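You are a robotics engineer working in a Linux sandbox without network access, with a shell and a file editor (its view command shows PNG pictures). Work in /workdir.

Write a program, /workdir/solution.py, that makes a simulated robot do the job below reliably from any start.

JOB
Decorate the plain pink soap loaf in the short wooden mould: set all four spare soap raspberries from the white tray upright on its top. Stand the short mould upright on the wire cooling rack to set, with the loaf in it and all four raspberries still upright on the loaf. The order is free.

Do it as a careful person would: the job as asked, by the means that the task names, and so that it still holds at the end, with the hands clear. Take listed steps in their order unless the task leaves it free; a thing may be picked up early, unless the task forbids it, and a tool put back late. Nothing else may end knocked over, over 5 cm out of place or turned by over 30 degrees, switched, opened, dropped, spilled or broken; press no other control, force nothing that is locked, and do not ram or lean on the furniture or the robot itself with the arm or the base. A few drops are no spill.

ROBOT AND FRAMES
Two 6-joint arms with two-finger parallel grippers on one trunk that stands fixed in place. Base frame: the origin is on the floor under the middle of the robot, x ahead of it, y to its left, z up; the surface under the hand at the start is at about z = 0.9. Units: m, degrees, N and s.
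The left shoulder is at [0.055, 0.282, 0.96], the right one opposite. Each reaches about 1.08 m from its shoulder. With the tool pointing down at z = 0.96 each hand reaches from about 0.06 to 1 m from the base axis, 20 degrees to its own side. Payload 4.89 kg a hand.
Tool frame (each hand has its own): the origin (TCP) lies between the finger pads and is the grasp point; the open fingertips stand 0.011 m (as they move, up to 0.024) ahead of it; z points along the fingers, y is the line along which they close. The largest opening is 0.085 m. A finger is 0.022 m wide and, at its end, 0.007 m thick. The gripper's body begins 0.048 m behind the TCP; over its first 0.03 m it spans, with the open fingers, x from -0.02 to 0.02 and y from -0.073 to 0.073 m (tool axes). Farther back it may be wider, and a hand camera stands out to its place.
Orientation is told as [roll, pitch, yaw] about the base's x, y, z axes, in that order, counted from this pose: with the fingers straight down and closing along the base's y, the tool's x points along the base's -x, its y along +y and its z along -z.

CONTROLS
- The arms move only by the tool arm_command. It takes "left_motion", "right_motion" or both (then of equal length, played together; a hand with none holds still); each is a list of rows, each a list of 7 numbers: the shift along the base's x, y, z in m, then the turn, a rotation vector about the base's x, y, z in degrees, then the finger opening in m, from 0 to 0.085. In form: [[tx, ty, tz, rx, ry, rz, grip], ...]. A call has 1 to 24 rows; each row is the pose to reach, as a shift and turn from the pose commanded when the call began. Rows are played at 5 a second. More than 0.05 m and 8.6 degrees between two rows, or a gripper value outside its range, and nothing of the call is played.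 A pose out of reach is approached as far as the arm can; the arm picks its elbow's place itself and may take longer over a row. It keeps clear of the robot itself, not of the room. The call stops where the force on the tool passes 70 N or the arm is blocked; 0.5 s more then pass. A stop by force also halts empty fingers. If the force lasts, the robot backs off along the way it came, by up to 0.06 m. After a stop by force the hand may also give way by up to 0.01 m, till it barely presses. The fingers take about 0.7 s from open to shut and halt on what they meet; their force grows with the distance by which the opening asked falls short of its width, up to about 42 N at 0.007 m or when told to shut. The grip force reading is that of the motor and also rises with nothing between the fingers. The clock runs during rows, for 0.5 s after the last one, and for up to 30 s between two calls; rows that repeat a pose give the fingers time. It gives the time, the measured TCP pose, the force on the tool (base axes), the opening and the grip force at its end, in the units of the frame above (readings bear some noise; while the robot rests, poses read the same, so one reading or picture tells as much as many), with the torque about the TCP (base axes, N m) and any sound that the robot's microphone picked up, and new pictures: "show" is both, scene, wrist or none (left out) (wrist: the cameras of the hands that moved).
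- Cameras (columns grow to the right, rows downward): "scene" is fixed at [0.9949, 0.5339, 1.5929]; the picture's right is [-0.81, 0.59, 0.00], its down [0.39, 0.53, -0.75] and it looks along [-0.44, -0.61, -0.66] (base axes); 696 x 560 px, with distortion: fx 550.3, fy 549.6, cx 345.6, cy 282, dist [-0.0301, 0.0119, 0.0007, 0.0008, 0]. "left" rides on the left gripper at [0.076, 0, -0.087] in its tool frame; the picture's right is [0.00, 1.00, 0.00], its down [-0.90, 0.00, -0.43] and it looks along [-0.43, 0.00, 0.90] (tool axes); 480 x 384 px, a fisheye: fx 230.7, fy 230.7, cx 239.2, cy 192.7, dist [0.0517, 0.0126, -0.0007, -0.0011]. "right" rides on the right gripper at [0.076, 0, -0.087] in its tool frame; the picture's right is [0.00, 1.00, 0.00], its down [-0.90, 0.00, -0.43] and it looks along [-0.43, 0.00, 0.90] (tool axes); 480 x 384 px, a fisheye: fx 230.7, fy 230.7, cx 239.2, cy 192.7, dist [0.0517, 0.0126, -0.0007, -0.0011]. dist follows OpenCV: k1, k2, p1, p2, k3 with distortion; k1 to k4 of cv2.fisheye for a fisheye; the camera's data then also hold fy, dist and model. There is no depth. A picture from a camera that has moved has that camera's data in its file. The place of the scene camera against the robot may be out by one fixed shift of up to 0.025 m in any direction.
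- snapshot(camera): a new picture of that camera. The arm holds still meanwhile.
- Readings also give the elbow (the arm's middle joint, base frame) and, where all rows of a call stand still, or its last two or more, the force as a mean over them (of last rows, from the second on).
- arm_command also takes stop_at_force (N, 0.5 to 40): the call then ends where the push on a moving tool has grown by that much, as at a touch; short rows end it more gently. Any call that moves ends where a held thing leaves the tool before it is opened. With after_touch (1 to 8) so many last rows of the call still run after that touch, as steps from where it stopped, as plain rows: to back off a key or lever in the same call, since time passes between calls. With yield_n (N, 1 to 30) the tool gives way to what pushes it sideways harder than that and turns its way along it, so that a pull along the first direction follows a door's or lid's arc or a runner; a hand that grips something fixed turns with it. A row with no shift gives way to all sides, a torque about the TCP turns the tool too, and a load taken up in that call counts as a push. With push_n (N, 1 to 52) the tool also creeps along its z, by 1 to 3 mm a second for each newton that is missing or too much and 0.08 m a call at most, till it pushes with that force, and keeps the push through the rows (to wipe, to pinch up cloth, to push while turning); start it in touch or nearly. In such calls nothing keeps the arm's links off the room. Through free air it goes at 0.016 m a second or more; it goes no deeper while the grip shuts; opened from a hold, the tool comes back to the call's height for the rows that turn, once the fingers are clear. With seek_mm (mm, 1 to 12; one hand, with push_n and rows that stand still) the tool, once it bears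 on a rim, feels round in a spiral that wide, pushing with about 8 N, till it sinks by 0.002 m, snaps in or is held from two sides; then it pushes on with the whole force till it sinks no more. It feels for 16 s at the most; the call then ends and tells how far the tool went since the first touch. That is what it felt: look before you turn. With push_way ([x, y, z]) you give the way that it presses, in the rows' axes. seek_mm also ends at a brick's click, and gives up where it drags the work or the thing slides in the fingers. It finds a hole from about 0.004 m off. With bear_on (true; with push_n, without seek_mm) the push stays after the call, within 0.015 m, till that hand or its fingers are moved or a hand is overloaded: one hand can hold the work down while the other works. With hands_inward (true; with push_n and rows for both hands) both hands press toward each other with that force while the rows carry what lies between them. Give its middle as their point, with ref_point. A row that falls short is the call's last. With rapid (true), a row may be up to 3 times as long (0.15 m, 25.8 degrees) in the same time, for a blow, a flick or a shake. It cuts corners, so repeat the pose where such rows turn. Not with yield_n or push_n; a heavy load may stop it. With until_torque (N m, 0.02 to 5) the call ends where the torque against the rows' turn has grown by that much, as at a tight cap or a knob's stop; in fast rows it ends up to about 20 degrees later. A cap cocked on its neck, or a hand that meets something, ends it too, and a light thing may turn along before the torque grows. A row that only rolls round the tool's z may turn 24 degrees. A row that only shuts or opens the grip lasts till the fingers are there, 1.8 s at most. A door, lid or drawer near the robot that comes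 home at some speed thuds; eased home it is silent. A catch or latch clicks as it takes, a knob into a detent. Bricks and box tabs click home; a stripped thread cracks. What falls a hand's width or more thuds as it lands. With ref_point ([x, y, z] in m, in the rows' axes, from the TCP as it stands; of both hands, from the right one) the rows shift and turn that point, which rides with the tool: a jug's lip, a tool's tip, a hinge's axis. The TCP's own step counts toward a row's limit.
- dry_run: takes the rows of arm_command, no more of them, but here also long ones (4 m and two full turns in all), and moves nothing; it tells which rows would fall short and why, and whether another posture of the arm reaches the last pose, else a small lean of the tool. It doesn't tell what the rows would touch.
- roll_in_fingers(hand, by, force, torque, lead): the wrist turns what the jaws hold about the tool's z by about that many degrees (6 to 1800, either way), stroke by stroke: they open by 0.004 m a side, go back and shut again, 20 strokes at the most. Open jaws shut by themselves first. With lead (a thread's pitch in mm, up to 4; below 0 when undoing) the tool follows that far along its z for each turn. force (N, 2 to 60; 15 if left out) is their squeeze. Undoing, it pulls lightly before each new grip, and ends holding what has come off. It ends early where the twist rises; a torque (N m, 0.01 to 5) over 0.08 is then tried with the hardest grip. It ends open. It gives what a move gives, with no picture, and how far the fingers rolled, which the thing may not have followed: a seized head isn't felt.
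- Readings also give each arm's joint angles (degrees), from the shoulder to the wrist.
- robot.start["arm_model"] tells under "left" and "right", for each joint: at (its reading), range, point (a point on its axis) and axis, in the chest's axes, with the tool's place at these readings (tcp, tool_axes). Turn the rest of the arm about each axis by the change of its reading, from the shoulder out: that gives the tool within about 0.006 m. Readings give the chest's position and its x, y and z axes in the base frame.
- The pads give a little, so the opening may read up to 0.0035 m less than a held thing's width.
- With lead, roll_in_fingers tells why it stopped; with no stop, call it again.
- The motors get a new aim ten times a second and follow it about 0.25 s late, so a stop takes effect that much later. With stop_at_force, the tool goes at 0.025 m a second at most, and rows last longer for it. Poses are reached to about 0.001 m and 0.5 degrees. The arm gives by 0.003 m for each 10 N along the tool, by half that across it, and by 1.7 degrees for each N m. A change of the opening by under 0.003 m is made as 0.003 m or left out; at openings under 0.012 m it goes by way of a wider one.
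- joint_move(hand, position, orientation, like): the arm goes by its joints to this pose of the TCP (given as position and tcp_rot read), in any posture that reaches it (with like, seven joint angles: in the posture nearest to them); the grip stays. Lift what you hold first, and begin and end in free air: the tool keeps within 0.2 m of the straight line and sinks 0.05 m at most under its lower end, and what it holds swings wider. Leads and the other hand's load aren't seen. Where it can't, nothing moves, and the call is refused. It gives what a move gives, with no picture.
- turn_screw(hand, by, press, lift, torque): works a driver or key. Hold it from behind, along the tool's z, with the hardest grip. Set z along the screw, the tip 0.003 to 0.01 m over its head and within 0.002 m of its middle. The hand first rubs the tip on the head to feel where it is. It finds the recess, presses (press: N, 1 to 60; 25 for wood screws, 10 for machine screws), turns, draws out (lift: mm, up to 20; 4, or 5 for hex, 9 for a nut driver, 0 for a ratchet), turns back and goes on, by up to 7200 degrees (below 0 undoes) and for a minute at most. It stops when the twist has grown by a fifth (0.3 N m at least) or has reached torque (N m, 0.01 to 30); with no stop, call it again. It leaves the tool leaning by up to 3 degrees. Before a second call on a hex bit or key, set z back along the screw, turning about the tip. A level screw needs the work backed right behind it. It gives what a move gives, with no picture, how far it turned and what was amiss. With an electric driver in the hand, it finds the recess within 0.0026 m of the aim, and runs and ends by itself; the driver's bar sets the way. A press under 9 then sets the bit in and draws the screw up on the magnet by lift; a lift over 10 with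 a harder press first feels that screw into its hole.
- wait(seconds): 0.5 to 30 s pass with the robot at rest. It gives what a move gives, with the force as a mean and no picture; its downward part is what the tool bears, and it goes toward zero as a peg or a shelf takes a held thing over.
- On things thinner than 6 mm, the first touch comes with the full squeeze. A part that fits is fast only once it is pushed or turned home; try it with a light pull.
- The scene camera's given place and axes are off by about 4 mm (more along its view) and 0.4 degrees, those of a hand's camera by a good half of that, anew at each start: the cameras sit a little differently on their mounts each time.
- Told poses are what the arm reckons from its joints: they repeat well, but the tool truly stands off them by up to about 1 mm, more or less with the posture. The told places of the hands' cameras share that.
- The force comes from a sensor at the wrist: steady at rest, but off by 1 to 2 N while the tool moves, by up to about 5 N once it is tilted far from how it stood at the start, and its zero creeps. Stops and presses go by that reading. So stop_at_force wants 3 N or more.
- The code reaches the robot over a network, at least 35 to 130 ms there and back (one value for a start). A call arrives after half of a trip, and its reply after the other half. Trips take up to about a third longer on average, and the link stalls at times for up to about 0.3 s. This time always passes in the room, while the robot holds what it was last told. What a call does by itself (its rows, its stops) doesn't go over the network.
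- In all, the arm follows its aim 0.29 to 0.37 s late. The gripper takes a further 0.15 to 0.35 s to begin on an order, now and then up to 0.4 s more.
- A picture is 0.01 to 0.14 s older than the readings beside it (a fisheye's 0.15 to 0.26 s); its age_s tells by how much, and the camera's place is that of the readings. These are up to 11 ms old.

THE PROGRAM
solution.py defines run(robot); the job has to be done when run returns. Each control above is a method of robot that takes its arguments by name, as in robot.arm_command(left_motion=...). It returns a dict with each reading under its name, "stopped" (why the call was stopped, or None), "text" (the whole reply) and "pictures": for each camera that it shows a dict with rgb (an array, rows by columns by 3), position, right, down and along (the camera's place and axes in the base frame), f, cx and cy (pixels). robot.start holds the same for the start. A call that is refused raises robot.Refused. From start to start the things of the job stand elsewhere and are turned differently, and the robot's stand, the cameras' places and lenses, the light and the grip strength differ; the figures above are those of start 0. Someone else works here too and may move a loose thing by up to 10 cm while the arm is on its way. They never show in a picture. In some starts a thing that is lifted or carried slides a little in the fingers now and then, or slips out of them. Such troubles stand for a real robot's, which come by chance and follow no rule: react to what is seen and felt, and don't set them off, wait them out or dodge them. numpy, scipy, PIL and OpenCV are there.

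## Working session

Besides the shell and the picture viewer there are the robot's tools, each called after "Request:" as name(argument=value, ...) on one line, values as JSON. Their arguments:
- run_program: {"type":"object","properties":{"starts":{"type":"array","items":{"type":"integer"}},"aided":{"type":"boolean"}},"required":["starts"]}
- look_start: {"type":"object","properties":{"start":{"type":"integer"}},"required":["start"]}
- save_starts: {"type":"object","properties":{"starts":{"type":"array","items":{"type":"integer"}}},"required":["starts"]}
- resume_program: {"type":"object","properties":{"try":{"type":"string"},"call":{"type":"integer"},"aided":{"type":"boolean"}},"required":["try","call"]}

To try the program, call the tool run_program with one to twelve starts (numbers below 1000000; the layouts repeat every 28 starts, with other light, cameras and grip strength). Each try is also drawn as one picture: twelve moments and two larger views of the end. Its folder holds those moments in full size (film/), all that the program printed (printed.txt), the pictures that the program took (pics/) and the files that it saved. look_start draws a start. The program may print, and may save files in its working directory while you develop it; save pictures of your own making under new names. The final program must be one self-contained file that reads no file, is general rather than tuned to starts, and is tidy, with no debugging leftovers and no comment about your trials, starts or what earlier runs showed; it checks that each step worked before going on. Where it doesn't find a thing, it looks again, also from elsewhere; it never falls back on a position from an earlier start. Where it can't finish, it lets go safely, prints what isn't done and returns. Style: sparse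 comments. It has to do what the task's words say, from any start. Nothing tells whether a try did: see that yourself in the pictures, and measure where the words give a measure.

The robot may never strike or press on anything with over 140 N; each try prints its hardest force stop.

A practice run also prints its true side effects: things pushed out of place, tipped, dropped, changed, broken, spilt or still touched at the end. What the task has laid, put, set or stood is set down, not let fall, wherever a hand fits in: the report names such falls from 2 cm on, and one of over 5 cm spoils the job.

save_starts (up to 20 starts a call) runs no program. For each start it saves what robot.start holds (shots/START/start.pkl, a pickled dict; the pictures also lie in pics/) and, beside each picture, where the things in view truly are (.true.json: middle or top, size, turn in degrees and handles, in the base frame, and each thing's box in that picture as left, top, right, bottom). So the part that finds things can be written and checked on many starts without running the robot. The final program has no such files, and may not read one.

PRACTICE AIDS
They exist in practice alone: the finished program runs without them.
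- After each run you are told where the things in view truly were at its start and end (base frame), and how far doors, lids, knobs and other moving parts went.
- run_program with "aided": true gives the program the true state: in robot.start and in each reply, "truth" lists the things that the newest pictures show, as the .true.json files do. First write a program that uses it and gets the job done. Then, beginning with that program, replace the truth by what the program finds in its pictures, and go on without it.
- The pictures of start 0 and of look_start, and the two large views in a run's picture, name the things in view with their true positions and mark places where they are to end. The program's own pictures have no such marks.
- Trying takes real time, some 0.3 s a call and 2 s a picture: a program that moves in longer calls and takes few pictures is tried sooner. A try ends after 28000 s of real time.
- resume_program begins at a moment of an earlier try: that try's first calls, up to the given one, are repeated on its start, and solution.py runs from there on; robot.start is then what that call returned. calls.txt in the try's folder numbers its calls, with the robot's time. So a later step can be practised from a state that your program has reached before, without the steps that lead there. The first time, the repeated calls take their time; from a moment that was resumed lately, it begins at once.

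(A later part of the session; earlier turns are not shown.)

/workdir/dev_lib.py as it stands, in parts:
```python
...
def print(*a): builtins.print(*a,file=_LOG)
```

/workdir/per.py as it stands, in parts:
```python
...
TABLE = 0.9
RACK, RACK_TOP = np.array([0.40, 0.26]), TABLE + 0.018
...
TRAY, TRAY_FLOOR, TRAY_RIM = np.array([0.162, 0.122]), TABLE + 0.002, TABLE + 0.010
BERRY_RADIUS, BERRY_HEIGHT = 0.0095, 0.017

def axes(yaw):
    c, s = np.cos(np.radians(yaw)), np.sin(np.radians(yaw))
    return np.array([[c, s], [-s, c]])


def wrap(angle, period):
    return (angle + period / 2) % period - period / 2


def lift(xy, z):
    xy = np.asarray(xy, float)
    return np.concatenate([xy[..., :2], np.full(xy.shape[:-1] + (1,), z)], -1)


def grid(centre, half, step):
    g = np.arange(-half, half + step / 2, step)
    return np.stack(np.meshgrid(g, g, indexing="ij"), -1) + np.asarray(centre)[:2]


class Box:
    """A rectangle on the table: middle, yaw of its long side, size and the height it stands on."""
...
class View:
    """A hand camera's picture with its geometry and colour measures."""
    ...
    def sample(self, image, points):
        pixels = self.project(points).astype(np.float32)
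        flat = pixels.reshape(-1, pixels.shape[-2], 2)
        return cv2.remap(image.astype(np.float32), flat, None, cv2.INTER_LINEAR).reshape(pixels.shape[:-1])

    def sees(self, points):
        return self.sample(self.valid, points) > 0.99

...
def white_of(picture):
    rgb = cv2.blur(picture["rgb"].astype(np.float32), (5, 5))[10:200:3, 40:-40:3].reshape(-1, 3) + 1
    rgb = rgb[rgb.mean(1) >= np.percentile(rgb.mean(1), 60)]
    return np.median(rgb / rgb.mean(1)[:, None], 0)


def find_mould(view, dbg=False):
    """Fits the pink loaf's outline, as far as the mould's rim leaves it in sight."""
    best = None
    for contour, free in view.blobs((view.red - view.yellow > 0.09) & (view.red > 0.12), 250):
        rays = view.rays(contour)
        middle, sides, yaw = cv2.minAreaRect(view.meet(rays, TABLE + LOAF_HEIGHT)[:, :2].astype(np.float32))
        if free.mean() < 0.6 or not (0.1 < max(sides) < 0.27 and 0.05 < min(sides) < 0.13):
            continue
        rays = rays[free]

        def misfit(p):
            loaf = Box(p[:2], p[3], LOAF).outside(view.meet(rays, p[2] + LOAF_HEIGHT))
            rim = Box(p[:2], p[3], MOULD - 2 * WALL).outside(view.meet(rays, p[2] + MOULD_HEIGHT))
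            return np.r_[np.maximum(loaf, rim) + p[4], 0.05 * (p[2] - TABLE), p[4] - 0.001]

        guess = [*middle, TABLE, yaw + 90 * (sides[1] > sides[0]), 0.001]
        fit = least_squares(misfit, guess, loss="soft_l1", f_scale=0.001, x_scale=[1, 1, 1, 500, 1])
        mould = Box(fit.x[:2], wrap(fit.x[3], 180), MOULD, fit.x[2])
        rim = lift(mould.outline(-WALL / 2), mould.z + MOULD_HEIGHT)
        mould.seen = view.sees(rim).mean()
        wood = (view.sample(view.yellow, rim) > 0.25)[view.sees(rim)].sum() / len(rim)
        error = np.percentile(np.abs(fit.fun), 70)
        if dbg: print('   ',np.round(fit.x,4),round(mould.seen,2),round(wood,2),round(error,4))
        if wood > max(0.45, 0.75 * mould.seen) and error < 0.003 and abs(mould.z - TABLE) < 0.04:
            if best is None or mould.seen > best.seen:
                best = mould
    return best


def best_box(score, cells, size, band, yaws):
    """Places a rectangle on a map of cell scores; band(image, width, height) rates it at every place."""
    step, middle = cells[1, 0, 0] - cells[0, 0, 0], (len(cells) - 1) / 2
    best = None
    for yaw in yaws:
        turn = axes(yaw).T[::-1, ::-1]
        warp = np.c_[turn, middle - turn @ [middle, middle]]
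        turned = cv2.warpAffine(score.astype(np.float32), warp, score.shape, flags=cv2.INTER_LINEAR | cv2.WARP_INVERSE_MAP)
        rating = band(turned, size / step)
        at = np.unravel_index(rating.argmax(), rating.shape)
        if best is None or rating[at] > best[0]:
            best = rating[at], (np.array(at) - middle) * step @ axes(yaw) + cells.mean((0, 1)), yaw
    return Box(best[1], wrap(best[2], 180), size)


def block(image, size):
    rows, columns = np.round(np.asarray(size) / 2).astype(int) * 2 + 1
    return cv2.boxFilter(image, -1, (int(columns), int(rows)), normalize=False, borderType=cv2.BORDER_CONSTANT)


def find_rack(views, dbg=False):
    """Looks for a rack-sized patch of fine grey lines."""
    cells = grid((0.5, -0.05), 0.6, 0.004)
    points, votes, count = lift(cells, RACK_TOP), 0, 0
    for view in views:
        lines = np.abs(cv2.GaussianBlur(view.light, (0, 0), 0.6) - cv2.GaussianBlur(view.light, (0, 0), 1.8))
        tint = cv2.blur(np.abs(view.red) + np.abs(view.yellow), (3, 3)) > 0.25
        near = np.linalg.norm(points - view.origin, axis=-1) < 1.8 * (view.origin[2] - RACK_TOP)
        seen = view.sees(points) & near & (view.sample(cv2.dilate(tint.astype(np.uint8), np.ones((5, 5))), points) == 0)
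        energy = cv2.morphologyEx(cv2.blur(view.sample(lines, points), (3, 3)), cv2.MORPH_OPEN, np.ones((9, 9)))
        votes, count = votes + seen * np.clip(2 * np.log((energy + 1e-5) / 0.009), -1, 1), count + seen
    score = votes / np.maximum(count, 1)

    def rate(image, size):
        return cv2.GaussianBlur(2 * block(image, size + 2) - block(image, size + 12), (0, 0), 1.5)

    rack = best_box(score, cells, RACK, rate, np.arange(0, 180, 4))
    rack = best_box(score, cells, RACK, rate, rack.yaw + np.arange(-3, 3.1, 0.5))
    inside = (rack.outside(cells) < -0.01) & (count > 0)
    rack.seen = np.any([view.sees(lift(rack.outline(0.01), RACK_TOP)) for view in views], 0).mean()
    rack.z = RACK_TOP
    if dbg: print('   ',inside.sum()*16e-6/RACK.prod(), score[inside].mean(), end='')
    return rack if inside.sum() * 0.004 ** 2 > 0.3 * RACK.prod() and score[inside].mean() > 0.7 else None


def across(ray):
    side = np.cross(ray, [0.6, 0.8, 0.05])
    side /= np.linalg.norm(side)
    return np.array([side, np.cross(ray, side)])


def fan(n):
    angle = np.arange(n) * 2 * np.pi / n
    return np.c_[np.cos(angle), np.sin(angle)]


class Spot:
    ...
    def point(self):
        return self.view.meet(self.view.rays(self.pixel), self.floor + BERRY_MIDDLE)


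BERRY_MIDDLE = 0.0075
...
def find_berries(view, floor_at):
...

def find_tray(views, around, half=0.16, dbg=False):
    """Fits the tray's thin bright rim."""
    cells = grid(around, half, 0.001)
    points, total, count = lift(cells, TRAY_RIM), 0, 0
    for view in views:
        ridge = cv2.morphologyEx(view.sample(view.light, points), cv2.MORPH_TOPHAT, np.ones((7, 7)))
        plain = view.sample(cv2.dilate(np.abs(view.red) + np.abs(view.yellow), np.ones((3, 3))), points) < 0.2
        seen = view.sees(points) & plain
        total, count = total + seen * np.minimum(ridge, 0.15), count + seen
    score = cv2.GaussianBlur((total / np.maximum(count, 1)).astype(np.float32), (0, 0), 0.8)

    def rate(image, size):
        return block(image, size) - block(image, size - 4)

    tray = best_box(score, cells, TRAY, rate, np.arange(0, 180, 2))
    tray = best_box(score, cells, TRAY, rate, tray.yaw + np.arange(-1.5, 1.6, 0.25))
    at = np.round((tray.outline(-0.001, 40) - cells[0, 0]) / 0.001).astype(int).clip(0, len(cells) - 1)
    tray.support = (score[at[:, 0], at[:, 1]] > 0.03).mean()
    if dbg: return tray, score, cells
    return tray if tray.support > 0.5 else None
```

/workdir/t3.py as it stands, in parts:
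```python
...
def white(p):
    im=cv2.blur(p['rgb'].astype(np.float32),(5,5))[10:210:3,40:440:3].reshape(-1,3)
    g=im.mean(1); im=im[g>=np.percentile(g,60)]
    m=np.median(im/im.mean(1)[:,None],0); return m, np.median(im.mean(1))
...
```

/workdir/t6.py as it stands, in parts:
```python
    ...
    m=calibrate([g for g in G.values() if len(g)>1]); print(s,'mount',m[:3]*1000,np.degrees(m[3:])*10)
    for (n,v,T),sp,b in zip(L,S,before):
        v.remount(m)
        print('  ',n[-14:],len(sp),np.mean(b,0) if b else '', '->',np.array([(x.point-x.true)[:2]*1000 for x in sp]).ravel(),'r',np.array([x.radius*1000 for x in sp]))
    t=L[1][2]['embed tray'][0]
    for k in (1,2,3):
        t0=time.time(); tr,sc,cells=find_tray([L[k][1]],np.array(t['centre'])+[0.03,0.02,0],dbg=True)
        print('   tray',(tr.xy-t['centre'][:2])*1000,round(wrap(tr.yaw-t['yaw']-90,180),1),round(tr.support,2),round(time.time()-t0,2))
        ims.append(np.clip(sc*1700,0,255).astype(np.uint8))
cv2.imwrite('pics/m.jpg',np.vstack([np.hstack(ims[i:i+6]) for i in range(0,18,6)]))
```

View /workdir/pics/m.jpg

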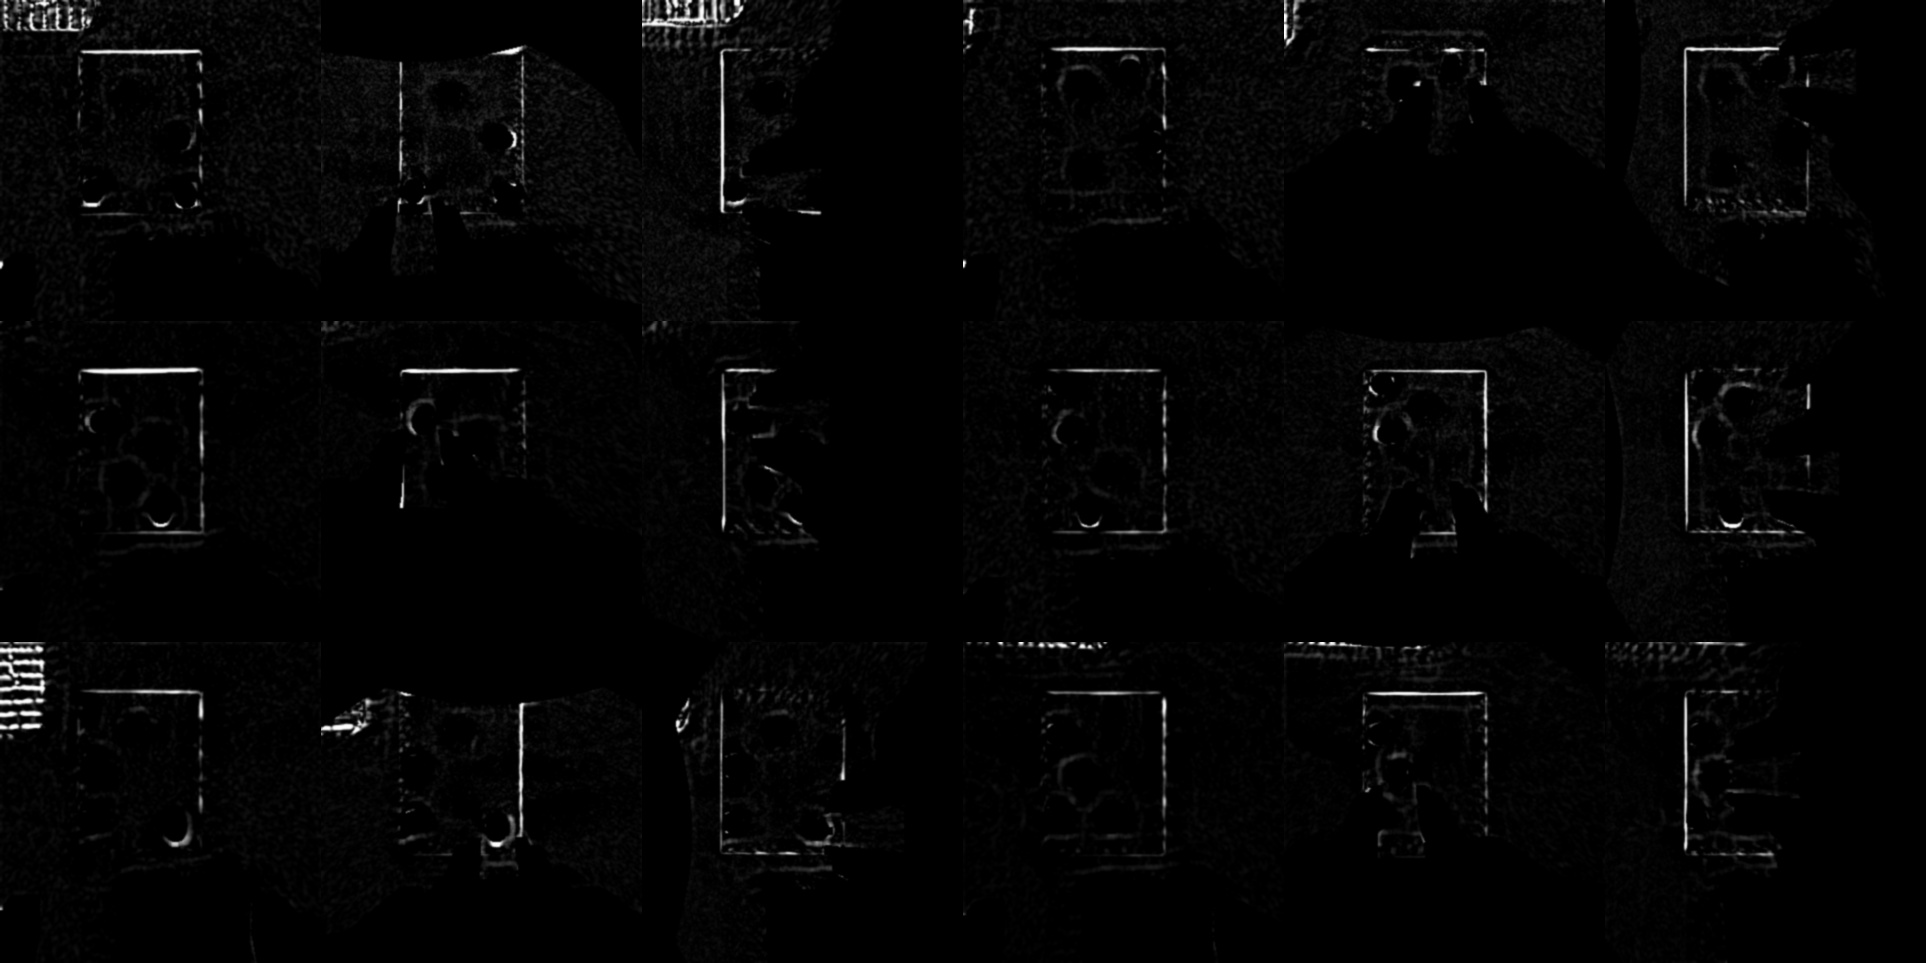

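```bash
cd /workdir && python - <<'E'
s=open('per.py').read()
s=s[:s.index('def find_tray')]
s=s.replace("""turned = cv2.warpAffine(score.astype(np.float32), warp, score.shape, flags=cv2.INTER_LINEAR | cv2.WARP_INVERSE_MAP)""","""turned = cv2.warpAffine(score.astype(np.float32), warp, score.shape,
                                flags=cv2.INTER_LINEAR | cv2.WARP_INVERSE_MAP, borderMode=cv2.BORDER_REPLICATE)""")
s=s.replace("return Box(best[1], wrap(best[2], 180), size)","return Box(best[1], wrap(best[2], 180), size), best[0]")
s=s.replace("rack = best_box","rack, _ = best_box")
s+='''def find_tray(view):
    """From above the tray its shaded inner walls end in a bright rim on all four sides."""
    step = 0.001
    cells = grid(view.origin, 0.17, step)
    points = lift(cells, TRAY_RIM)
    plain = view.sample(cv2.dilate(np.abs(view.red) + np.abs(view.yellow), np.ones((3, 3))), points) < 0.2
    light = np.where(view.sees(points) & plain, view.sample(view.light, points), np.nan)
    outward = np.sign(np.arange(len(cells)) - len(cells) // 2)[:, None]

    def sides(image, size):
        rise = np.tanh(np.nan_to_num(np.gradient(image, axis=0)) * outward / 0.04).astype(np.float32)
        lines, half = block(rise, (0, size[1])) / size[1], int(round(size[0] / 2))
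        return np.roll(lines, half, 0), np.roll(lines, -half, 0)

    def rate(image, size):
        four = np.array([*sides(image, size), *(side.T for side in sides(image.T, size[::-1]))])
        return (four.sum(0) + 2 * four.min(0)) / 6

    inner = TRAY - 2 * TRAY_WALL
    tray, _ = best_box(light, cells, inner, rate, np.arange(0, 180, 2))
    tray, rating = best_box(light, cells, inner, rate, tray.yaw + np.arange(-1.5, 1.6, 0.25))
    tray.rating = rating
    return tray if rating > 0.25 else None
'''
s=s.replace("BERRY_RADIUS, BERRY_HEIGHT = 0.0095, 0.017","TRAY_WALL = 0.001\nBERRY_RADIUS, BERRY_HEIGHT = 0.0095, 0.017")
open('per.py','w').write(s)
t=open('t6.py').read()
t=t[:t.index("    for (n,v,T),sp,b in zip")]+'''    t=L[1][2]['embed tray'][0]
    off=np.mean([(x.point-x.true)[:2] for x in S[1]],0)
    import per
    for w in (0.0,0.001,0.002,0.003):
      per.TRAY_WALL=w; out=[]
      for k in (1,2,3):
        t0=time.time(); tr=find_tray(L[k][1])
        out.append(tr and f"{(tr.xy-t['centre'][:2]-off)*1000} {wrap(tr.yaw-t['yaw']-90,180):.1f} {tr.rating:.2f}")
      print('   ',w,out,round(time.time()-t0,2))
'''
open('t7.py','w').write(t)
E
python t7.py
```

```text
s10 mount [ 1.9  0.6 -1.7] [-0.5  0.3 -0. ]
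    0.0 ['[-2.8 -0.4] -0.2 0.45', '[ 3.9 -2.6] 0.5 0.32', '[ 1.8 -0.7] 0.0 0.31'] 0.57
    0.001 ['[ 1.2 -0.4] -0.2 0.89', '[0.2 0.2] 0.0 0.41', '[-0.7 -1.4] -0.2 0.35'] 0.63
    0.002 ['[1.2 0.4] -0.5 0.87', '[1.2 0.2] 0.0 0.44', '[-0.2 -2.7] 0.0 0.35'] 0.64
    0.003 ['[21.3 17.5] 89.8 0.32', '[0.8 0.4] 0.5 0.38', '[ 0.3 -3.4] -0.2 0.32'] 0.58
s15 mount [ 1.   0.4 -3.2] [-0.9 -0.7 -0.4]
    0.0 ['[ 1.2 -0.7] 0.2 0.57', '[0.3 2. ] -0.8 0.26', '[-2.9 -2.3] 0.2 0.63'] 0.81
    0.001 ['[ 1.2 -0.5] 0.5 0.79', '[-0.3 -0.2] 0.0 0.27', '[1.4 0.4] 0.0 0.73'] 0.63
    0.002 ['[0.2 0.1] 0.0 0.80', '[-1.4  0.2] -0.2 0.28', '[0.4 0.4] 0.0 0.73'] 0.65
    0.003 ['[21.3 17.8] 89.8 0.31', None, '[-0.4  0.2] -0.2 0.60'] 0.68
s18 mount [-1.8  1.  -3.9] [-0.2 -6.2 -0.7]
    0.0 ['[ 4.2 -1. ] -0.2 0.36', '[-1.2  0.4] 0.5 0.32', '[-3.2 -0.1] 0.0 0.29'] 0.65
    0.001 ['[ 0.2 -0.5] 0.2 0.75', '[-1.7  0.8] 1.2 0.35', '[ 0.3 -1. ] 0.2 0.32'] 0.66
    0.002 ['[0.2 0.3] 0.0 0.83', '[-3.2  0.4] 0.5 0.36', '[-0.2 -2.1] 0.0 0.33'] 0.81
    0.003 ['[ 0.2 -0.1] -0.5 0.47', '[-23.9 -18.2] -89.8 0.30', '[-0.7 -3. ] 0.2 0.32'] 0.83
s21 mount [-1.1 -1.5 -3.4] [ 4.1  0.1 -0.4]
    0.0 ['[-2.6 -1.3] 0.5 0.48', '[-2.1  2.5] 0.0 0.53', '[-0.5 -0.3] 0.2 0.55'] 0.65
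    0.001 ['[ 0.4 -0.8] 0.0 0.76', '[ 0.9 -0.7] -0.2 0.62', '[-0.5 -1.3] 0.2 0.62'] 0.8
    0.002 ['[-0.6  0.2] 0.0 0.79', '[-0.2  0.1] -0.5 0.63', '[ 0.5 -1.3] 0.2 0.54'] 0.66
    0.003 ['[0.4 0. ] -0.2 0.54', '[ 0.9 -0.2] 0.2 0.55', '[0.5 2.7] 0.2 0.53'] 1.04
s4 mount [-3.1  2.3  0.6] [ 1.4 -1.9 -2.1]
    0.0 ['[ 1.1 -1.3] -0.2 0.59', '[-0.7  4. ] -0.5 0.31', '[-1.  -2.5] -0.5 0.67'] 0.74
    0.001 ['[ 1.1 -0.1] 0.0 0.70', '[ 0.3 -1.1] -0.5 0.38', '[-0.1  0.3] -0.2 0.80'] 0.71
    0.002 ['[0.1 0.7] -0.2 0.68', '[1.6 0.1] 0.0 0.40', '[0.  0.5] -0.5 0.80'] 0.87
    0.003 ['[0.1 0.3] -0.8 0.31', '[1.6 0.1] 0.0 0.38', '[1.  0.5] -0.5 0.67'] 1.19
s8 mount [-3.8 -0.7 -0.1] [-1.9 -4.6 -0.5]
    0.0 ['[-3.3 -0.9] -0.5 0.51', '[-2.4  0.3] -0.2 0.53', '[-0.1  0.1] -0.2 0.33'] 0.98
    0.001 ['[ 0.7 -0.5] 0.0 0.79', '[1.6 0.3] -0.2 0.60', '[-0.1 -0.9] -0.2 0.41'] 1.14
    0.002 ['[0.7 0.5] 0.0 0.81', '[0.5 0.6] 0.0 0.61', '[-0.1 -1.9] -0.2 0.41'] 0.6
    0.003 ['[0.7 0.3] -0.2 0.53', '[0.2 0.2] 0.5 0.56', '[-0.1 -2.9] -0.2 0.40'] 0.61
```

```bash
cd /workdir && python - <<'E'
s=open('per.py').read()
s=s.replace("TRAY_WALL = 0.001","TRAY_WALL = 0.002").replace("return tray if rating > 0.25 else None","return tray if rating > 0.45 else None")
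s=s.replace("def find_mould(view, dbg=False):","def find_mould(view):").replace("        if dbg: print('   ',np.round(fit.x,4),round(mould.seen,2),round(wood,2),round(error,4))\n","")
s=s.replace("def find_rack(views, dbg=False):","def find_rack(views):").replace("    if dbg: print('   ',inside.sum()*16e-6/RACK.prod(), score[inside].mean(), end='')\n","")
s+='''

class Berry:
    def __init__(self, point, floor, tilt=0.0, heading=0.0):
        self.point, self.floor, self.tilt, self.heading = np.array(point, float), floor, tilt, heading

    @property
    def axis(self):
        tilt = np.radians(self.tilt)
        return np.r_[np.sin(tilt) * axes(self.heading)[0], np.cos(tilt)]


def fit_berry(spots, costs=None):
    """Matches a flat-based dome to the outlines to tell where a raspberry is and how it lies."""
    heights = np.array([0.0, 0.002, 0.004, 0.006, 0.008, 0.01, 0.012, 0.014, 0.0155, 0.0165, 0.017])
    radii = 0.0096 * np.sqrt(np.maximum(1 - ((heights - 0.0055) / 0.0115) ** 2, 0))
    ways, start, floor = fan(48), spots[0].point, spots[0].floor
    sights = []
    for spot in spots:
        ray, rays = spot.view.rays(spot.pixel), spot.view.rays(spot.edge)
        sights.append((spot.view.origin, ray, rays / (rays @ ray)[:, None], ways @ across(ray)))

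    def misfit(p, tilt):
        axis = Berry(p[:3], floor, tilt, p[3]).axis
        gaps = [[0.15 * (p[2] - start[2]), p[4]]]
        for origin, ray, rays, normals in sights:
            edge = origin + rays * ((p[:3] - origin) @ ray) - p[:3]
            along = (normals @ axis)[:, None]
            reach = (along * (heights - BERRY_MIDDLE) + np.sqrt(1 - along ** 2) * radii).max(1)
            gaps.append((edge @ normals.T - reach).max(1) - p[4])
        return np.concatenate(gaps) * 1000

    fits = []
    for tilt, headings in ((0, [0]), (180, [0]), (105, range(0, 360, 60))):
        for heading in headings:
            fit = least_squares(misfit, [*start, heading, 0], args=(tilt,), loss="soft_l1", f_scale=0.6,
                                x_scale=[1e-3, 1e-3, 1e-3, 20, 1e-3], max_nfev=20)
            fits.append((fit.cost / len(spots), Berry(fit.x[:3], floor, tilt, fit.x[3])))
    if costs is not None: costs += [fits[0][0], fits[1][0], min(f[0] for f in fits[2:])]
    return min(fits, key=lambda fit: fit[0] * (0.7 if fit[1].tilt == 0 else 1))[1]
'''
open('per.py','w').write(s)
E
cat > mot.py <<'E'


HANDS = ("left", "right")
DOWN = np.diag([-1.0, 1.0, -1.0])
CAMERA = np.array([0.076, 0.0, -0.087])
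WIDE, AJAR, PINCH = 0.085, 0.028, 0.0135
TIP = 0.024
CLEAR = TABLE + 0.14


class Trouble(Exception):
    """A step did not work out."""


def turn_of(pose):
    return Rot.from_euler("ZXY", pose[3:], degrees=True)


def frame(pose):
    return turn_of(pose).as_matrix() @ DOWN


def pose_at(point, yaw=0.0, lean=0.0, roll=0.0, part=(0, 0, 0)):
    """The pose (x, y, z, yaw, roll, lean) that brings a part of the tool to a point."""
    pose = np.array([0, 0, 0, yaw, roll, lean], float)
    pose[:3] = point - frame(pose) @ part
    return pose


def raised(pose, by):
    return pose + [0, 0, by, 0, 0, 0]


def eased(count):
    t = np.arange(1, count + 1) / count
    return t * t * (3 - 2 * t)


class Arms:
    """Moves the hands to poses in the base frame and takes their pictures."""

    def __init__(self, robot):
        self.robot, self.now = robot, robot.start
        self.aim = {hand: np.zeros(6) for hand in HANDS}
        self.aim = {hand: self.pose(hand) for hand in HANDS}
        self.grip = {hand: WIDE for hand in HANDS}
        self.white = {hand: white_of(robot.start["pictures"][hand]) for hand in HANDS}
        self.mount = {hand: np.zeros(6) for hand in HANDS}

    def pose(self, hand):
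        angles = Rot.from_euler("xyz", self.now[hand + "_tcp_rot"], degrees=True).as_euler("ZXY", degrees=True)
        angles[0] = self.aim[hand][3] + wrap(angles[0] - self.aim[hand][3], 360)
        return np.r_[self.now[hand + "_position"], angles]

    def force(self, hand):
        return np.array(self.now[hand + "_force"], float)

    def view(self, hand, reply):
        return View(reply["pictures"][hand], self.white[hand], self.mount[hand])

    def look(self, hand="left"):
        return self.view(hand, self.robot.snapshot(camera=hand))

    def rows(self, hand, poses):
        base = self.aim[hand]
        return [np.r_[pose[:3] - base[:3], (turn_of(pose) * turn_of(base).inv()).as_rotvec(degrees=True),
                      self.grip[hand]].tolist() for pose in poses]

    def reaches(self, hand, *poses):
        stops = [self.aim[hand], *poses]
        path = [a + (b - a) * t for a, b in zip(stops, stops[1:]) for t in (0.25, 0.5, 0.75, 1)]
        reply = self.robot.dry_run(**{hand + "_motion": self.rows(hand, path)})
        return "row " not in str(reply.get(hand + " hand would fall short", ""))

    def play(self, paths, pressing=False, **options):
        """Plays lists of poses and tells why it stopped early, if it did."""
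        for first in range(0, len(next(iter(paths.values()))), 24):
            parts = {hand: path[first:first + 24] for hand, path in paths.items()}
            self.now = self.robot.arm_command(
                **{hand + "_motion": self.rows(hand, part) for hand, part in parts.items()}, **options)
            stopped = self.now["stopped"]
            for hand, part in parts.items():
                if not stopped:
                    self.aim[hand] = part[-1]
                if stopped or not pressing:
                    self.aim[hand] = self.pose(hand)
            if stopped:
                return stopped
        return None

    def move(self, step=0.04, turn=6.5, pressing=False, guard=None, **goals):
        count = 1
        for hand, goal in goals.items():
            change = goal - self.aim[hand]
            count = max(count, 1.5 * np.linalg.norm(change[:3]) / step, 1.5 * np.linalg.norm(change[3:]) / turn)
        shares = np.r_[eased(int(np.ceil(count))), 1]
        paths = {hand: [self.aim[hand] + (goal - self.aim[hand]) * s for s in shares] for hand, goal in goals.items()}
        stopped = self.play(paths, pressing, **({"stop_at_force": guard} if guard else {}))
        if stopped:
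            raise Trouble(f"a move stopped: {stopped}")
        for hand, goal in goals.items():
            miss = self.pose(hand) - goal
            if not pressing and (np.linalg.norm(miss[:3]) > 0.008 or np.abs(miss[3:]).max() > 4):
                raise Trouble(f"the {hand} hand fell short of its goal")

    def travel(self, **goals):
        """Goes up, across and down."""
        for poses in (self.aim, goals):
            high = {hand: raised(poses[hand], max(CLEAR - poses[hand][2], 0)) for hand in goals}
            if any(np.abs(high[hand] - self.aim[hand]).max() > 0.004 for hand in goals):
                self.move(**high)
        if any(goal[2] < CLEAR - 0.004 for goal in goals.values()):
            self.move(step=0.025, **goals)

    def fingers(self, width, hand="left"):
        self.grip[hand] = width
        self.play({hand: [self.aim[hand]] * 4})
        return self.now[hand + "_grip_width"]

    def touch(self, goal, step):
        """Creeps toward a pose with the left hand; True if it met something on the way."""
        start = self.aim["left"]
        count = int(np.linalg.norm((goal - start)[:3]) / step) + 1
        return bool(self.play({"left": [start + (goal - start) * k / count for k in range(1, count + 1)]},
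                              stop_at_force=3.5))

    def holding(self):
        return self.grip["left"] == PINCH and self.now["left_grip_width"] > PINCH + 0.0015
E
cat > dev.py <<'E'


# ---- development hooks ----
import builtins, json as _json
_LOG = open('log.txt', 'w', buffering=1)
def log(*a): builtins.print(*a, file=_LOG)
np.set_printoptions(precision=4, suppress=True, linewidth=200)
class Spy:
    def __init__(s, robot):
        s.r = robot; s.start = robot.start; s.Refused = robot.Refused; s.n = 0; s.truth = robot.start.get('truth')
    def __getattr__(s, name):
        def call(**kw):
            import sys
            f = sys._getframe(1); who = []
            while f and len(who) < 12:
                who.append(f.f_code.co_name); f = f.f_back
            who = [w for w in who if w not in ('play', 'call', 'run', '<listcomp>', '<genexpr>', '<module>', '<dictcomp>', 'work', 'real_run')][:3]
            r = getattr(s.r, name)(**kw); s.n += 1
            if r.get('truth'): s.truth = r['truth']
            if name == 'dry_run': log(s.n, 'dry', r['text'][:150])
            elif name == 'snapshot':
                log(s.n, 'snap', kw['camera'], '<'.join(who))
                if r.get('truth'): _json.dump(r['truth'], open(f'truth_{s.n:03d}.json', 'w'))
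                import pickle; pickle.dump(r['pictures'][kw['camera']], open(f'k{s.n:03d}_{kw["camera"]}.pkl', 'wb'))
            else:
                extra = [l for l in r['text'].split('\n') if not l.startswith(('left', 'right', 'time', 'chest', 'truth'))]
                for h in HANDS:
                    if h + '_motion' in kw or name == 'wait':
                        log(s.n, f"t={r['time']:.1f}", '<'.join(who), h[0], r[h + '_position'], r[h + '_tcp_rot'], 'F', r[h + '_force'], 'w', r[h + '_grip_width'], extra or '')
            return r
        return call
E
cat > exp.py <<'E'
def tb(spy): return [t for t in spy.truth if t['name']=='spare soap raspberry']
def near(spy,xy): return min(tb(spy),key=lambda t:np.linalg.norm(np.array(t['centre'][:2])-xy[:2]))
def run(robot):
    spy=Spy(robot); A=Arms(spy)
    tray=[t for t in spy.truth if t['name']=='embed tray'][0]; c=np.array(tray['centre'])
    rack=np.array([t for t in spy.truth if t['name']=='cooling rack'][0]['centre'])
    A.grip['left']=AJAR
    A.travel(left=pose_at(lift(c,1.15),part=CAMERA),right=pose_at([0.38,-0.62,1.25],-60,15)); A.look()
    P=sorted([np.array(t['centre']) for t in tb(spy)],key=lambda p:np.abs((p-c)[:2]/[.08,.06]).max())
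    spot=c[:2]+[-0.12,0.16]
    def grasp(point,floor,yaw,lean,cx=0):
        pose=pose_at(point,yaw,lean,part=(cx,0,TIP-0.003)); R=frame(pose)
        low=min((pose[:3]+R@[x,0,TIP])[2] for x in (-.011,.011))
        pose[:3]+=R[:,2]*(floor-low)/R[2,2]
        A.travel(left=raised(pose,0.035)); log('pose',pose)
        t1=A.touch(raised(pose,0.004),0.003); t2=A.touch(raised(pose,-0.002),0.0006)
        log('touch',t1,t2,'dz',A.aim['left'][2]-pose[2])
        A.play({'left':[raised(A.aim['left'],0.0008 if t2 else 0.003)]*2})
        log('width',A.fingers(PINCH))
        held=frame(A.aim['left']).T@(point-A.aim['left'][:3])
        A.move(left=raised(A.aim['left'],0.035),step=0.015); return held
    def put(xy,floor,yaw,lean,held,drop=0):
        pose=pose_at(lift(xy,floor),yaw,lean,part=held); R=frame(pose)
        low=min((pose[:3]+R@[x,0,TIP])[2] for x in (-.011,.011)); pose[2]+=floor-low
        A.move(left=raised(pose,0.04),step=0.025)
        if not drop:
            t1=A.touch(raised(pose,0.008),0.003); t2=A.touch(raised(pose,-0.003),0.0006)
            log('put',t1,t2,'dz',A.aim['left'][2]-pose[2])
        A.fingers(AJAR+0.004); A.move(left=raised(A.aim['left'],0.04),step=0.02); A.grip['left']=AJAR
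    def inspect(xy,floor):
        spots=[]
        for off in (0,0.15,-0.15):
            A.travel(left=pose_at(lift(xy+[0,off],floor+0.145),part=CAMERA)) if not spots else A.move(left=pose_at(lift(xy+[0,off],floor+0.145),part=CAMERA))
            v=A.look(); sp=find_berries(v,lambda v,r:floor)
            sp=[s for s in sp if np.linalg.norm(s.point[:2]-xy)<0.05]
            if sp: spots.append(min(sp,key=lambda s:np.linalg.norm(s.point[:2]-xy)))
            if off==0 and sp: xy=spots[0].point[:2]
        log('TRUTH',near(spy,xy)); 
        c1=[];c3=[]; b=fit_berry(spots[:1],c1); b3=fit_berry(spots,c3)
        log('FIT1',b.point,b.tilt,b.heading,np.round(c1,2)); log('FIT3',b3.point,b3.tilt,b3.heading,np.round(c3,2))
        b3.point[:2]=near(spy,xy)['centre'][:2]
        return b3
    def ring(b): return b.point-b.axis*0.0055
    try:
        h=grasp(lift(P[0],TRAY_FLOOR+0.002),TRAY_FLOOR,90,0); put(spot,TABLE,90,0,h); b=inspect(spot,TABLE)
        h=grasp(ring(b),TABLE,90,-12,0.006); put(spot,TABLE,90,55,h); b=inspect(spot,TABLE)
        if b.tilt==105:
            yaw=wrap(b.heading-180+40,360)-40
            h=grasp(ring(b),TABLE,yaw,-25,-0.002); put(spot,TABLE,90,50,h); b=inspect(spot,TABLE)
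        if b.tilt==0:
            h=grasp(ring(b),TABLE,90,-12,0.006); put(spot,TABLE,90,55,h); b=inspect(spot,TABLE)
        if b.tilt==105:
            yaw=wrap(b.heading+40,360)-40
            h=grasp(ring(b),TABLE,yaw,-25,-0.002); put(spot,TABLE,90,50,h); b=inspect(spot,TABLE)
    except Exception as e: log('EXC',repr(e)); A.fingers(AJAR)
    try:
        h=grasp(lift(P[1],TRAY_FLOOR+0.002),TRAY_FLOOR,90,0); put(rack[:2],RACK_TOP,90,30,h,drop=1); b=inspect(rack[:2],RACK_TOP)
        h=grasp(ring(b),RACK_TOP,wrap(b.heading,180),0); A.look()
        put(rack[:2]+[0.03,0.05],RACK_TOP,0,50,h,drop=1); b=inspect(rack[:2]+[0.03,0.05],RACK_TOP)
    except Exception as e: log('EXC',repr(e))
    log('dry',A.reaches('left',A.aim['left']))
E
cat per.py mot.py dev.py exp.py > solution.py && python -c "import solution" && rm -f log.txt
```

```text
(no output)
```

Request:
run_program(starts=[7,14], aided=true)

```text
start 7: the program ran to its end; ended at 247 s after 110 calls; force stops 0; side effects: spare berry tipped; spare berry tipped; picture: runs/009_start7/film.png
truly, at the start (base frame, m): spare soap raspberry middle [0.648, 0.124, 0.91], turned 131.0 degrees; top of the plain soap loaf top [0.799, 0.13, 0.956], turned 4.0 degrees; spare soap raspberry middle [0.529, 0.046, 0.91], turned -136.0 degrees; spare soap raspberry middle [0.521, 0.112, 0.91], turned 113.0 degrees; spare soap raspberry middle [0.582, 0.042, 0.91], turned 99.0 degrees; short soap mould middle [0.799, 0.13, 0.931], turned 4.0 degrees; drying rack top [0.375, -0.255, 0.918], turned 91.0 degrees; embed tray middle [0.579, 0.09, 0.905], turned -90.0 degrees; cooling rack middle [0.375, -0.255, 0.909], turned 91.0 degrees; plain soap loaf middle [0.799, 0.13, 0.933], turned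 4.0 degrees; soap raspberry middle [0.718, -0.337, 0.984], turned -51.0 degrees; lifting ribbon middle [0.69, -0.276, 0.924], its own corners [[0.717, -0.32, 0.979], [0.75, -0.293, 0.979], [0.626, -0.221, 0.9], [0.608, -0.259, 0.9]], 74% lying open; soap raspberry middle [0.759, -0.299, 0.984], turned -51.0 degrees; soap raspberry middle [0.749, -0.347, 0.985], turned -51.0 degrees; soap raspberry middle [0.769, -0.326, 0.983], turned -51.0 degrees
truly, at the end (base frame, m): spare soap raspberry middle [0.647, 0.124, 0.91], turned 131.0 degrees; top of the plain soap loaf top [0.799, 0.13, 0.956], turned 4.0 degrees; spare soap raspberry middle [0.369, -0.234, 0.926], turned -177.0 degrees; spare soap raspberry middle [0.461, 0.25, 0.908], turned 67.0 degrees; spare soap raspberry middle [0.581, 0.042, 0.91], turned 99.0 degrees; short soap mould middle [0.799, 0.13, 0.931], turned 4.0 degrees; drying rack top [0.375, -0.255, 0.918], turned 91.0 degrees; cooling rack middle [0.375, -0.255, 0.909], turned 91.0 degrees; blue piping bag middle [0.613, -0.533, 0.914]; leaf nozzle middle [0.669, -0.383, 0.91], turned 67.0 degrees; lifting ribbon middle [0.69, -0.276, 0.924], its own corners [[0.717, -0.32, 0.979], [0.75, -0.293, 0.979], [0.626, -0.221, 0.9], [0.608, -0.259, 0.9]], 74% lying open; soap raspberry middle [0.718, -0.337, 0.984], turned -51.0 degrees; soap raspberry middle [0.749, -0.347, 0.985], turned -51.0 degrees; soap raspberry middle [0.756, -0.383, 0.984], turned -51.0 degrees; soap raspberry middle [0.759, -0.299, 0.984], turned -51.0 degrees; soap raspberry middle [0.769, -0.326, 0.983], turned -51.0 degrees
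truly, parts that move: alcohol spray trigger turns from 0 (shut) to 20 (open) degrees: -0 at the start, -0 to -0 on the way, -0 at the end

start 14: the program ran to its end; ended at 298 s after 133 calls; force stops 0; side effects: spare berry tipped; picture: runs/009_start14/film.png
truly, at the start (base frame, m): spare soap raspberry middle [0.602, 0.116, 0.91], turned -172.0 degrees; top of the plain soap loaf top [0.848, 0.13, 0.956], turned 4.0 degrees; spare soap raspberry middle [0.683, 0.116, 0.91], turned 31.0 degrees; spare soap raspberry middle [0.639, 0.095, 0.91], turned 147.0 degrees; spare soap raspberry middle [0.681, 0.07, 0.91], turned -23.0 degrees; short soap mould middle [0.848, 0.13, 0.931], turned 4.0 degrees; drying rack top [0.398, -0.15, 0.918], turned -90.0 degrees; cooling rack middle [0.398, -0.15, 0.909], turned -90.0 degrees; embed tray middle [0.628, 0.09, 0.905], turned -90.0 degrees; top left unit drawer middle [0.517, 0.05, 0.779], slid to 0.0 (shut 0.0, open 0.475); lifting ribbon middle [0.74, -0.276, 0.924], its own corners [[0.767, -0.32, 0.979], [0.8, -0.293, 0.979], [0.676, -0.221, 0.9], [0.658, -0.259, 0.9]], 74% lying open; soap raspberry middle [0.768, -0.337, 0.984], turned -51.0 degrees; plain soap loaf middle [0.848, 0.13, 0.933], turned 4.0 degrees
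truly, at the end (base frame, m): 
truly, parts that move: top left unit drawer slides from 0 (shut) to 475 (open) mm: 0 at the start, 0 to 0 on the way, 0 at the end
```

```bash
cd /workdir && for s in 7 14; do echo == $s; grep -v -E "t=|snap" runs/009_start$s/log.txt | cut -c1-220; done; grep -E "touch<|\['" runs/009_start7/log.txt | cut -c1-260 | head -24
```

```text
== 7
pose [ 0.521  0.112  0.926 90.     0.     0.   ]
touch False True dz 0.0020000000000000018
width 0.0173
put False True dz 0.0031999999999999806
TRUTH {'name': 'spare soap raspberry', 'centre': [0.459, 0.25, 0.908], 'size': [0.019, 0.019, 0.017], 'yaw': 113.0, 'tilt': 0, 'foot_top_z': [0.9, 0.917]}
FIT1 [0.4578 0.2476 0.9073] 0 0.0 [0.15 0.15 2.6 ]
FIT3 [0.4578 0.2476 0.9089] 0 0.0 [1.29 2.13 3.02]
pose [  0.459    0.2514   0.9258  90.       0.     -12.    ]
touch False True dz -0.00016257101660677176
width 0.0173
put False True dz 0.0001234930403960499
TRUTH {'name': 'spare soap raspberry', 'centre': [0.458, 0.266, 0.908], 'size': [0.019, 0.019, 0.017], 'yaw': -121.0, 'tilt': 133, 'foot_top_z': [0.893, 0.922]}
FIT1 [0.4565 0.263  0.9085] 105 86.55353733460744 [2.2  2.11 0.97]
FIT3 [0.4566 0.2625 0.9114] 0 5.120877658375715 [5.59 5.71 5.13]
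pose [  0.458    0.2679   0.9258  90.       0.     -12.    ]
touch False True dz -0.00026257101660676074
width 0.0173
put False True dz 0.0002234930403960389
TRUTH {'name': 'spare soap raspberry', 'centre': [0.461, 0.264, 0.908], 'size': [0.019, 0.019, 0.017], 'yaw': -149.0, 'tilt': 105, 'foot_top_z': [0.893, 0.922]}
FIT1 [0.4598 0.2623 0.9086] 105 268.9922013306682 [7.16 7.3  2.37]
FIT3 [0.4598 0.2627 0.9088] 105 273.27215891542545 [5.51 5.52 2.31]
pose [  0.4601   0.279    0.9264 -86.7278   0.     -25.    ]
touch False True dz -0.00020018776802732674
width 0.0173
put False True dz 0.004846608493214277
TRUTH {'name': 'spare soap raspberry', 'centre': [0.461, 0.25, 0.908], 'size': [0.019, 0.019, 0.017], 'yaw': 67.0, 'tilt': 180, 'foot_top_z': [0.9, 0.917]}
FIT1 [0.4593 0.2478 0.9083] 0 20937.652615458734 [0.5  0.5  2.31]
FIT3 [0.4593 0.2479 0.9135] 0 -9.561510390642756 [3.22 2.63 3.15]
pose [ 0.529  0.046  0.926 90.     0.     0.   ]
touch False True dz -0.000200000000000089
width 0.0187
TRUTH {'name': 'spare soap raspberry', 'centre': [0.369, -0.234, 0.926], 'size': [0.019, 0.019, 0.017], 'yaw': -177.0, 'tilt': 133, 'foot_top_z': [0.911, 0.94]}
FIT1 [ 0.3675 -0.2375  0.9277] 0 -20454.54506270329 [1.73 1.7  2.4 ]
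FIT3 [ 0.3677 -0.2375  0.9299] 0 0.0 [4.91 4.83 4.76]
EXC Trouble('the left hand fell short of its goal')
110 dry every row is in reach
dry True
== 14
pose [ 0.639  0.095  0.926 90.     0.     0.   ]
touch False True dz -0.000300000000000078
width 0.0173
put False True dz 0.0007999999999999119
TRUTH {'name': 'spare soap raspberry', 'centre': [0.508, 0.25, 0.908], 'size': [0.019, 0.019, 0.017], 'yaw': 157.0, 'tilt': 0, 'foot_top_z': [0.9, 0.917]}
FIT1 [0.5066 0.2519 0.9076] 0 0.0 [0.32 0.32 2.18]
FIT3 [0.5068 0.2519 0.9107] 0 0.0 [2.34 3.16 3.34]
pose [  0.508    0.2518   0.9258  90.       0.     -12.    ]
touch False True dz -0.00036257101660674973
width 0.0173
put False True dz 0.0001234930403960499
TRUTH {'name': 'spare soap raspberry', 'centre': [0.508, 0.265, 0.908], 'size': [0.019, 0.019, 0.017], 'yaw': -164.0, 'tilt': 133, 'foot_top_z': [0.893, 0.922]}
FIT1 [0.5066 0.2659 0.9092] 0 328.3139818261187 [1.43 1.38 2.69]
FIT3 [0.5069 0.2658 0.913 ] 0 -0.3259070329083573 [5.93 5.99 5.74]
pose [  0.508    0.2672   0.9258  90.       0.     -12.    ]
touch False True dz -0.00026257101660676074
width 0.0173
put False True dz 0.0001234930403960499
TRUTH {'name': 'spare soap raspberry', 'centre': [0.508, 0.259, 0.908], 'size': [0.019, 0.019, 0.017], 'yaw': -174.0, 'tilt': 105, 'foot_top_z': [0.893, 0.922]}
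FIT1 [0.507  0.2614 0.9087] 105 270.0512538272315 [7.12 7.23 2.73]
FIT3 [0.507  0.2618 0.9101] 105 274.20255322629276 [5.82 6.13 3.27]
pose [  0.5069   0.2734   0.9264 -85.7974   0.     -25.    ]
touch False True dz -1.8776802734876696e-07
width 0.0173
put False True dz 0.0035466084932143094
TRUTH {'name': 'spare soap raspberry', 'centre': [0.508, 0.247, 0.909], 'size': [0.019, 0.019, 0.017], 'yaw': 21.0, 'tilt': 176, 'foot_top_z': [0.899, 0.918]}
FIT1 [0.5076 0.2493 0.9085] 0 0.0 [0.55 0.55 2.76]
FIT3 [0.5077 0.2492 0.9154] 0 -38.72821144071096 [3.34 3.14 2.8 ]
pose [ 0.602  0.116  0.926 90.     0.     0.   ]
touch False True dz -0.00040000000000006697
width 0.0184
TRUTH {'name': 'spare soap raspberry', 'centre': [0.602, 0.116, 0.91], 'size': [0.019, 0.019, 0.017], 'yaw': -171.0, 'tilt': 0, 'foot_top_z': [0.902, 0.919]}
FIT1 [ 0.3966 -0.1536  0.9265] 0 -6.175627194823662e-20 [0.85 0.85 2.31]
FIT3 [ 0.3968 -0.1536  0.9286] 0 0.0 [2.36 2.85 2.98]
pose [0.602 0.116 0.942 0.    0.    0.   ]
touch False False dz -0.0022000000000000908
width 0.0131
TRUTH {'name': 'spare soap raspberry', 'centre': [0.602, 0.116, 0.91], 'size': [0.019, 0.019, 0.017], 'yaw': -171.0, 'tilt': 0, 'foot_top_z': [0.902, 0.919]}
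EXC IndexError('list index out of range')
133 dry every row is in reach
dry True
5 t=14.3 touch<grasp<_run_code l [0.5205, 0.1119, 0.9297] [0.2, -0.3, 89.7] F [-0.3, -0.1, 0.3] w 0.0281 
6 t=16.5 touch<grasp<_run_code l [0.5214, 0.1126, 0.928] [0.3, -0.2, 89.8] F [0.0, 0.3, 0.8] w 0.0281 ["stopped in row 8 (left hand): the force on the tool changed by as much as was asked; the commanded pose now lies on the row's line, as far along as the tool
11 t=27.1 touch<put<_run_code l [0.4596, 0.2504, 0.9323] [-0.1, 0.2, 90.2] F [-0.4, 0.0, 0.5] w 0.0173 
12 t=29.8 touch<put<_run_code l [0.4597, 0.2504, 0.9272] [-0.1, 0.2, 89.7] F [0.0, -0.1, 0.8] w 0.0173 ["stopped in row 10 (left hand): the force on the tool changed by as much as was asked; the commanded pose now lies on the row's line, as far along as the to
26 t=58.9 touch<grasp<_run_code l [0.4593, 0.2515, 0.9298] [-0.1, -12.0, 90.1] F [0.6, 0.2, 0.4] w 0.0283 
27 t=62.0 touch<grasp<_run_code l [0.4587, 0.251, 0.9256] [-0.1, -12.0, 90.1] F [0.1, 0.3, 1.3] w 0.0283 ["stopped in row 11 (left hand): the force on the tool changed by as much as was asked; the commanded pose now lies on the row's line, as far along as the 
32 t=74.3 touch<put<_run_code l [0.4589, 0.2721, 0.93] [-0.1, 55.1, 90.3] F [-1.2, -0.5, -1.2] w 0.0173 
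33 t=78.2 touch<put<_run_code l [0.4587, 0.2716, 0.9229] [-0.1, 55.1, 89.8] F [-0.8, -0.7, -1.1] w 0.0173 ["stopped in row 17 (left hand): the force on the tool changed by as much as was asked; the commanded pose now lies on the row's line, as far along as the
48 t=109.3 touch<grasp<_run_code l [0.4586, 0.2679, 0.9298] [-0.1, -12.2, 90.1] F [0.2, 0.2, 0.6] w 0.0281 
49 t=111.7 touch<grasp<_run_code l [0.4585, 0.2678, 0.9255] [0.0, -12.0, 90.1] F [0.5, 0.1, 0.8] w 0.0281 ["stopped in row 9 (left hand): the force on the tool changed by as much as was asked; the commanded pose now lies on the row's line, as far along as the 
54 t=124.1 touch<put<_run_code l [0.4599, 0.2693, 0.9311] [-0.1, 55.1, 90.1] F [-1.2, -0.8, -1.5] w 0.0173 
55 t=128.1 touch<put<_run_code l [0.4598, 0.2697, 0.923] [-0.1, 55.1, 89.6] F [-0.8, -0.7, -1.1] w 0.0173 ["stopped in row 17 (left hand): the force on the tool changed by as much as was asked; the commanded pose now lies on the row's line, as far along as the
70 t=159.0 touch<grasp<_run_code l [0.4602, 0.279, 0.9296] [-0.1, -25.0, -86.5] F [-1.1, 0.1, -0.2] w 0.0281 
71 t=161.3 touch<grasp<_run_code l [0.4599, 0.279, 0.9262] [-0.1, -25.0, -86.5] F [-0.8, 0.1, -0.3] w 0.0281 ["stopped in row 9 (left hand): the force on the tool changed by as much as was asked; the commanded pose now lies on the row's line, as far along as t
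77 t=183.8 touch<put<_run_code l [0.4594, 0.2643, 0.9318] [-0.2, 50.2, 90.0] F [-1.0, -0.7, -1.5] w 0.0173 
78 t=185.8 touch<put<_run_code l [0.4596, 0.2642, 0.9287] [0.4, 50.4, 90.6] F [-1.2, -0.7, -0.7] w 0.0173 ["stopped in row 8 (left hand): the force on the tool changed by as much as was asked; the commanded pose now lies on the row's line, as far along as the 
93 t=216.2 touch<grasp<_run_code l [0.5294, 0.0459, 0.9297] [0.1, -0.3, 90.1] F [-0.4, -0.1, 0.3] w 0.0276 
94 t=218.7 touch<grasp<_run_code l [0.5289, 0.046, 0.9258] [-0.1, 0.1, 90.1] F [0.0, 0.2, 0.3] w 0.0276 ["stopped in row 9 (left hand): the force on the tool changed by as much as was asked; the commanded pose now lies on the row's line, as far along as the to
```

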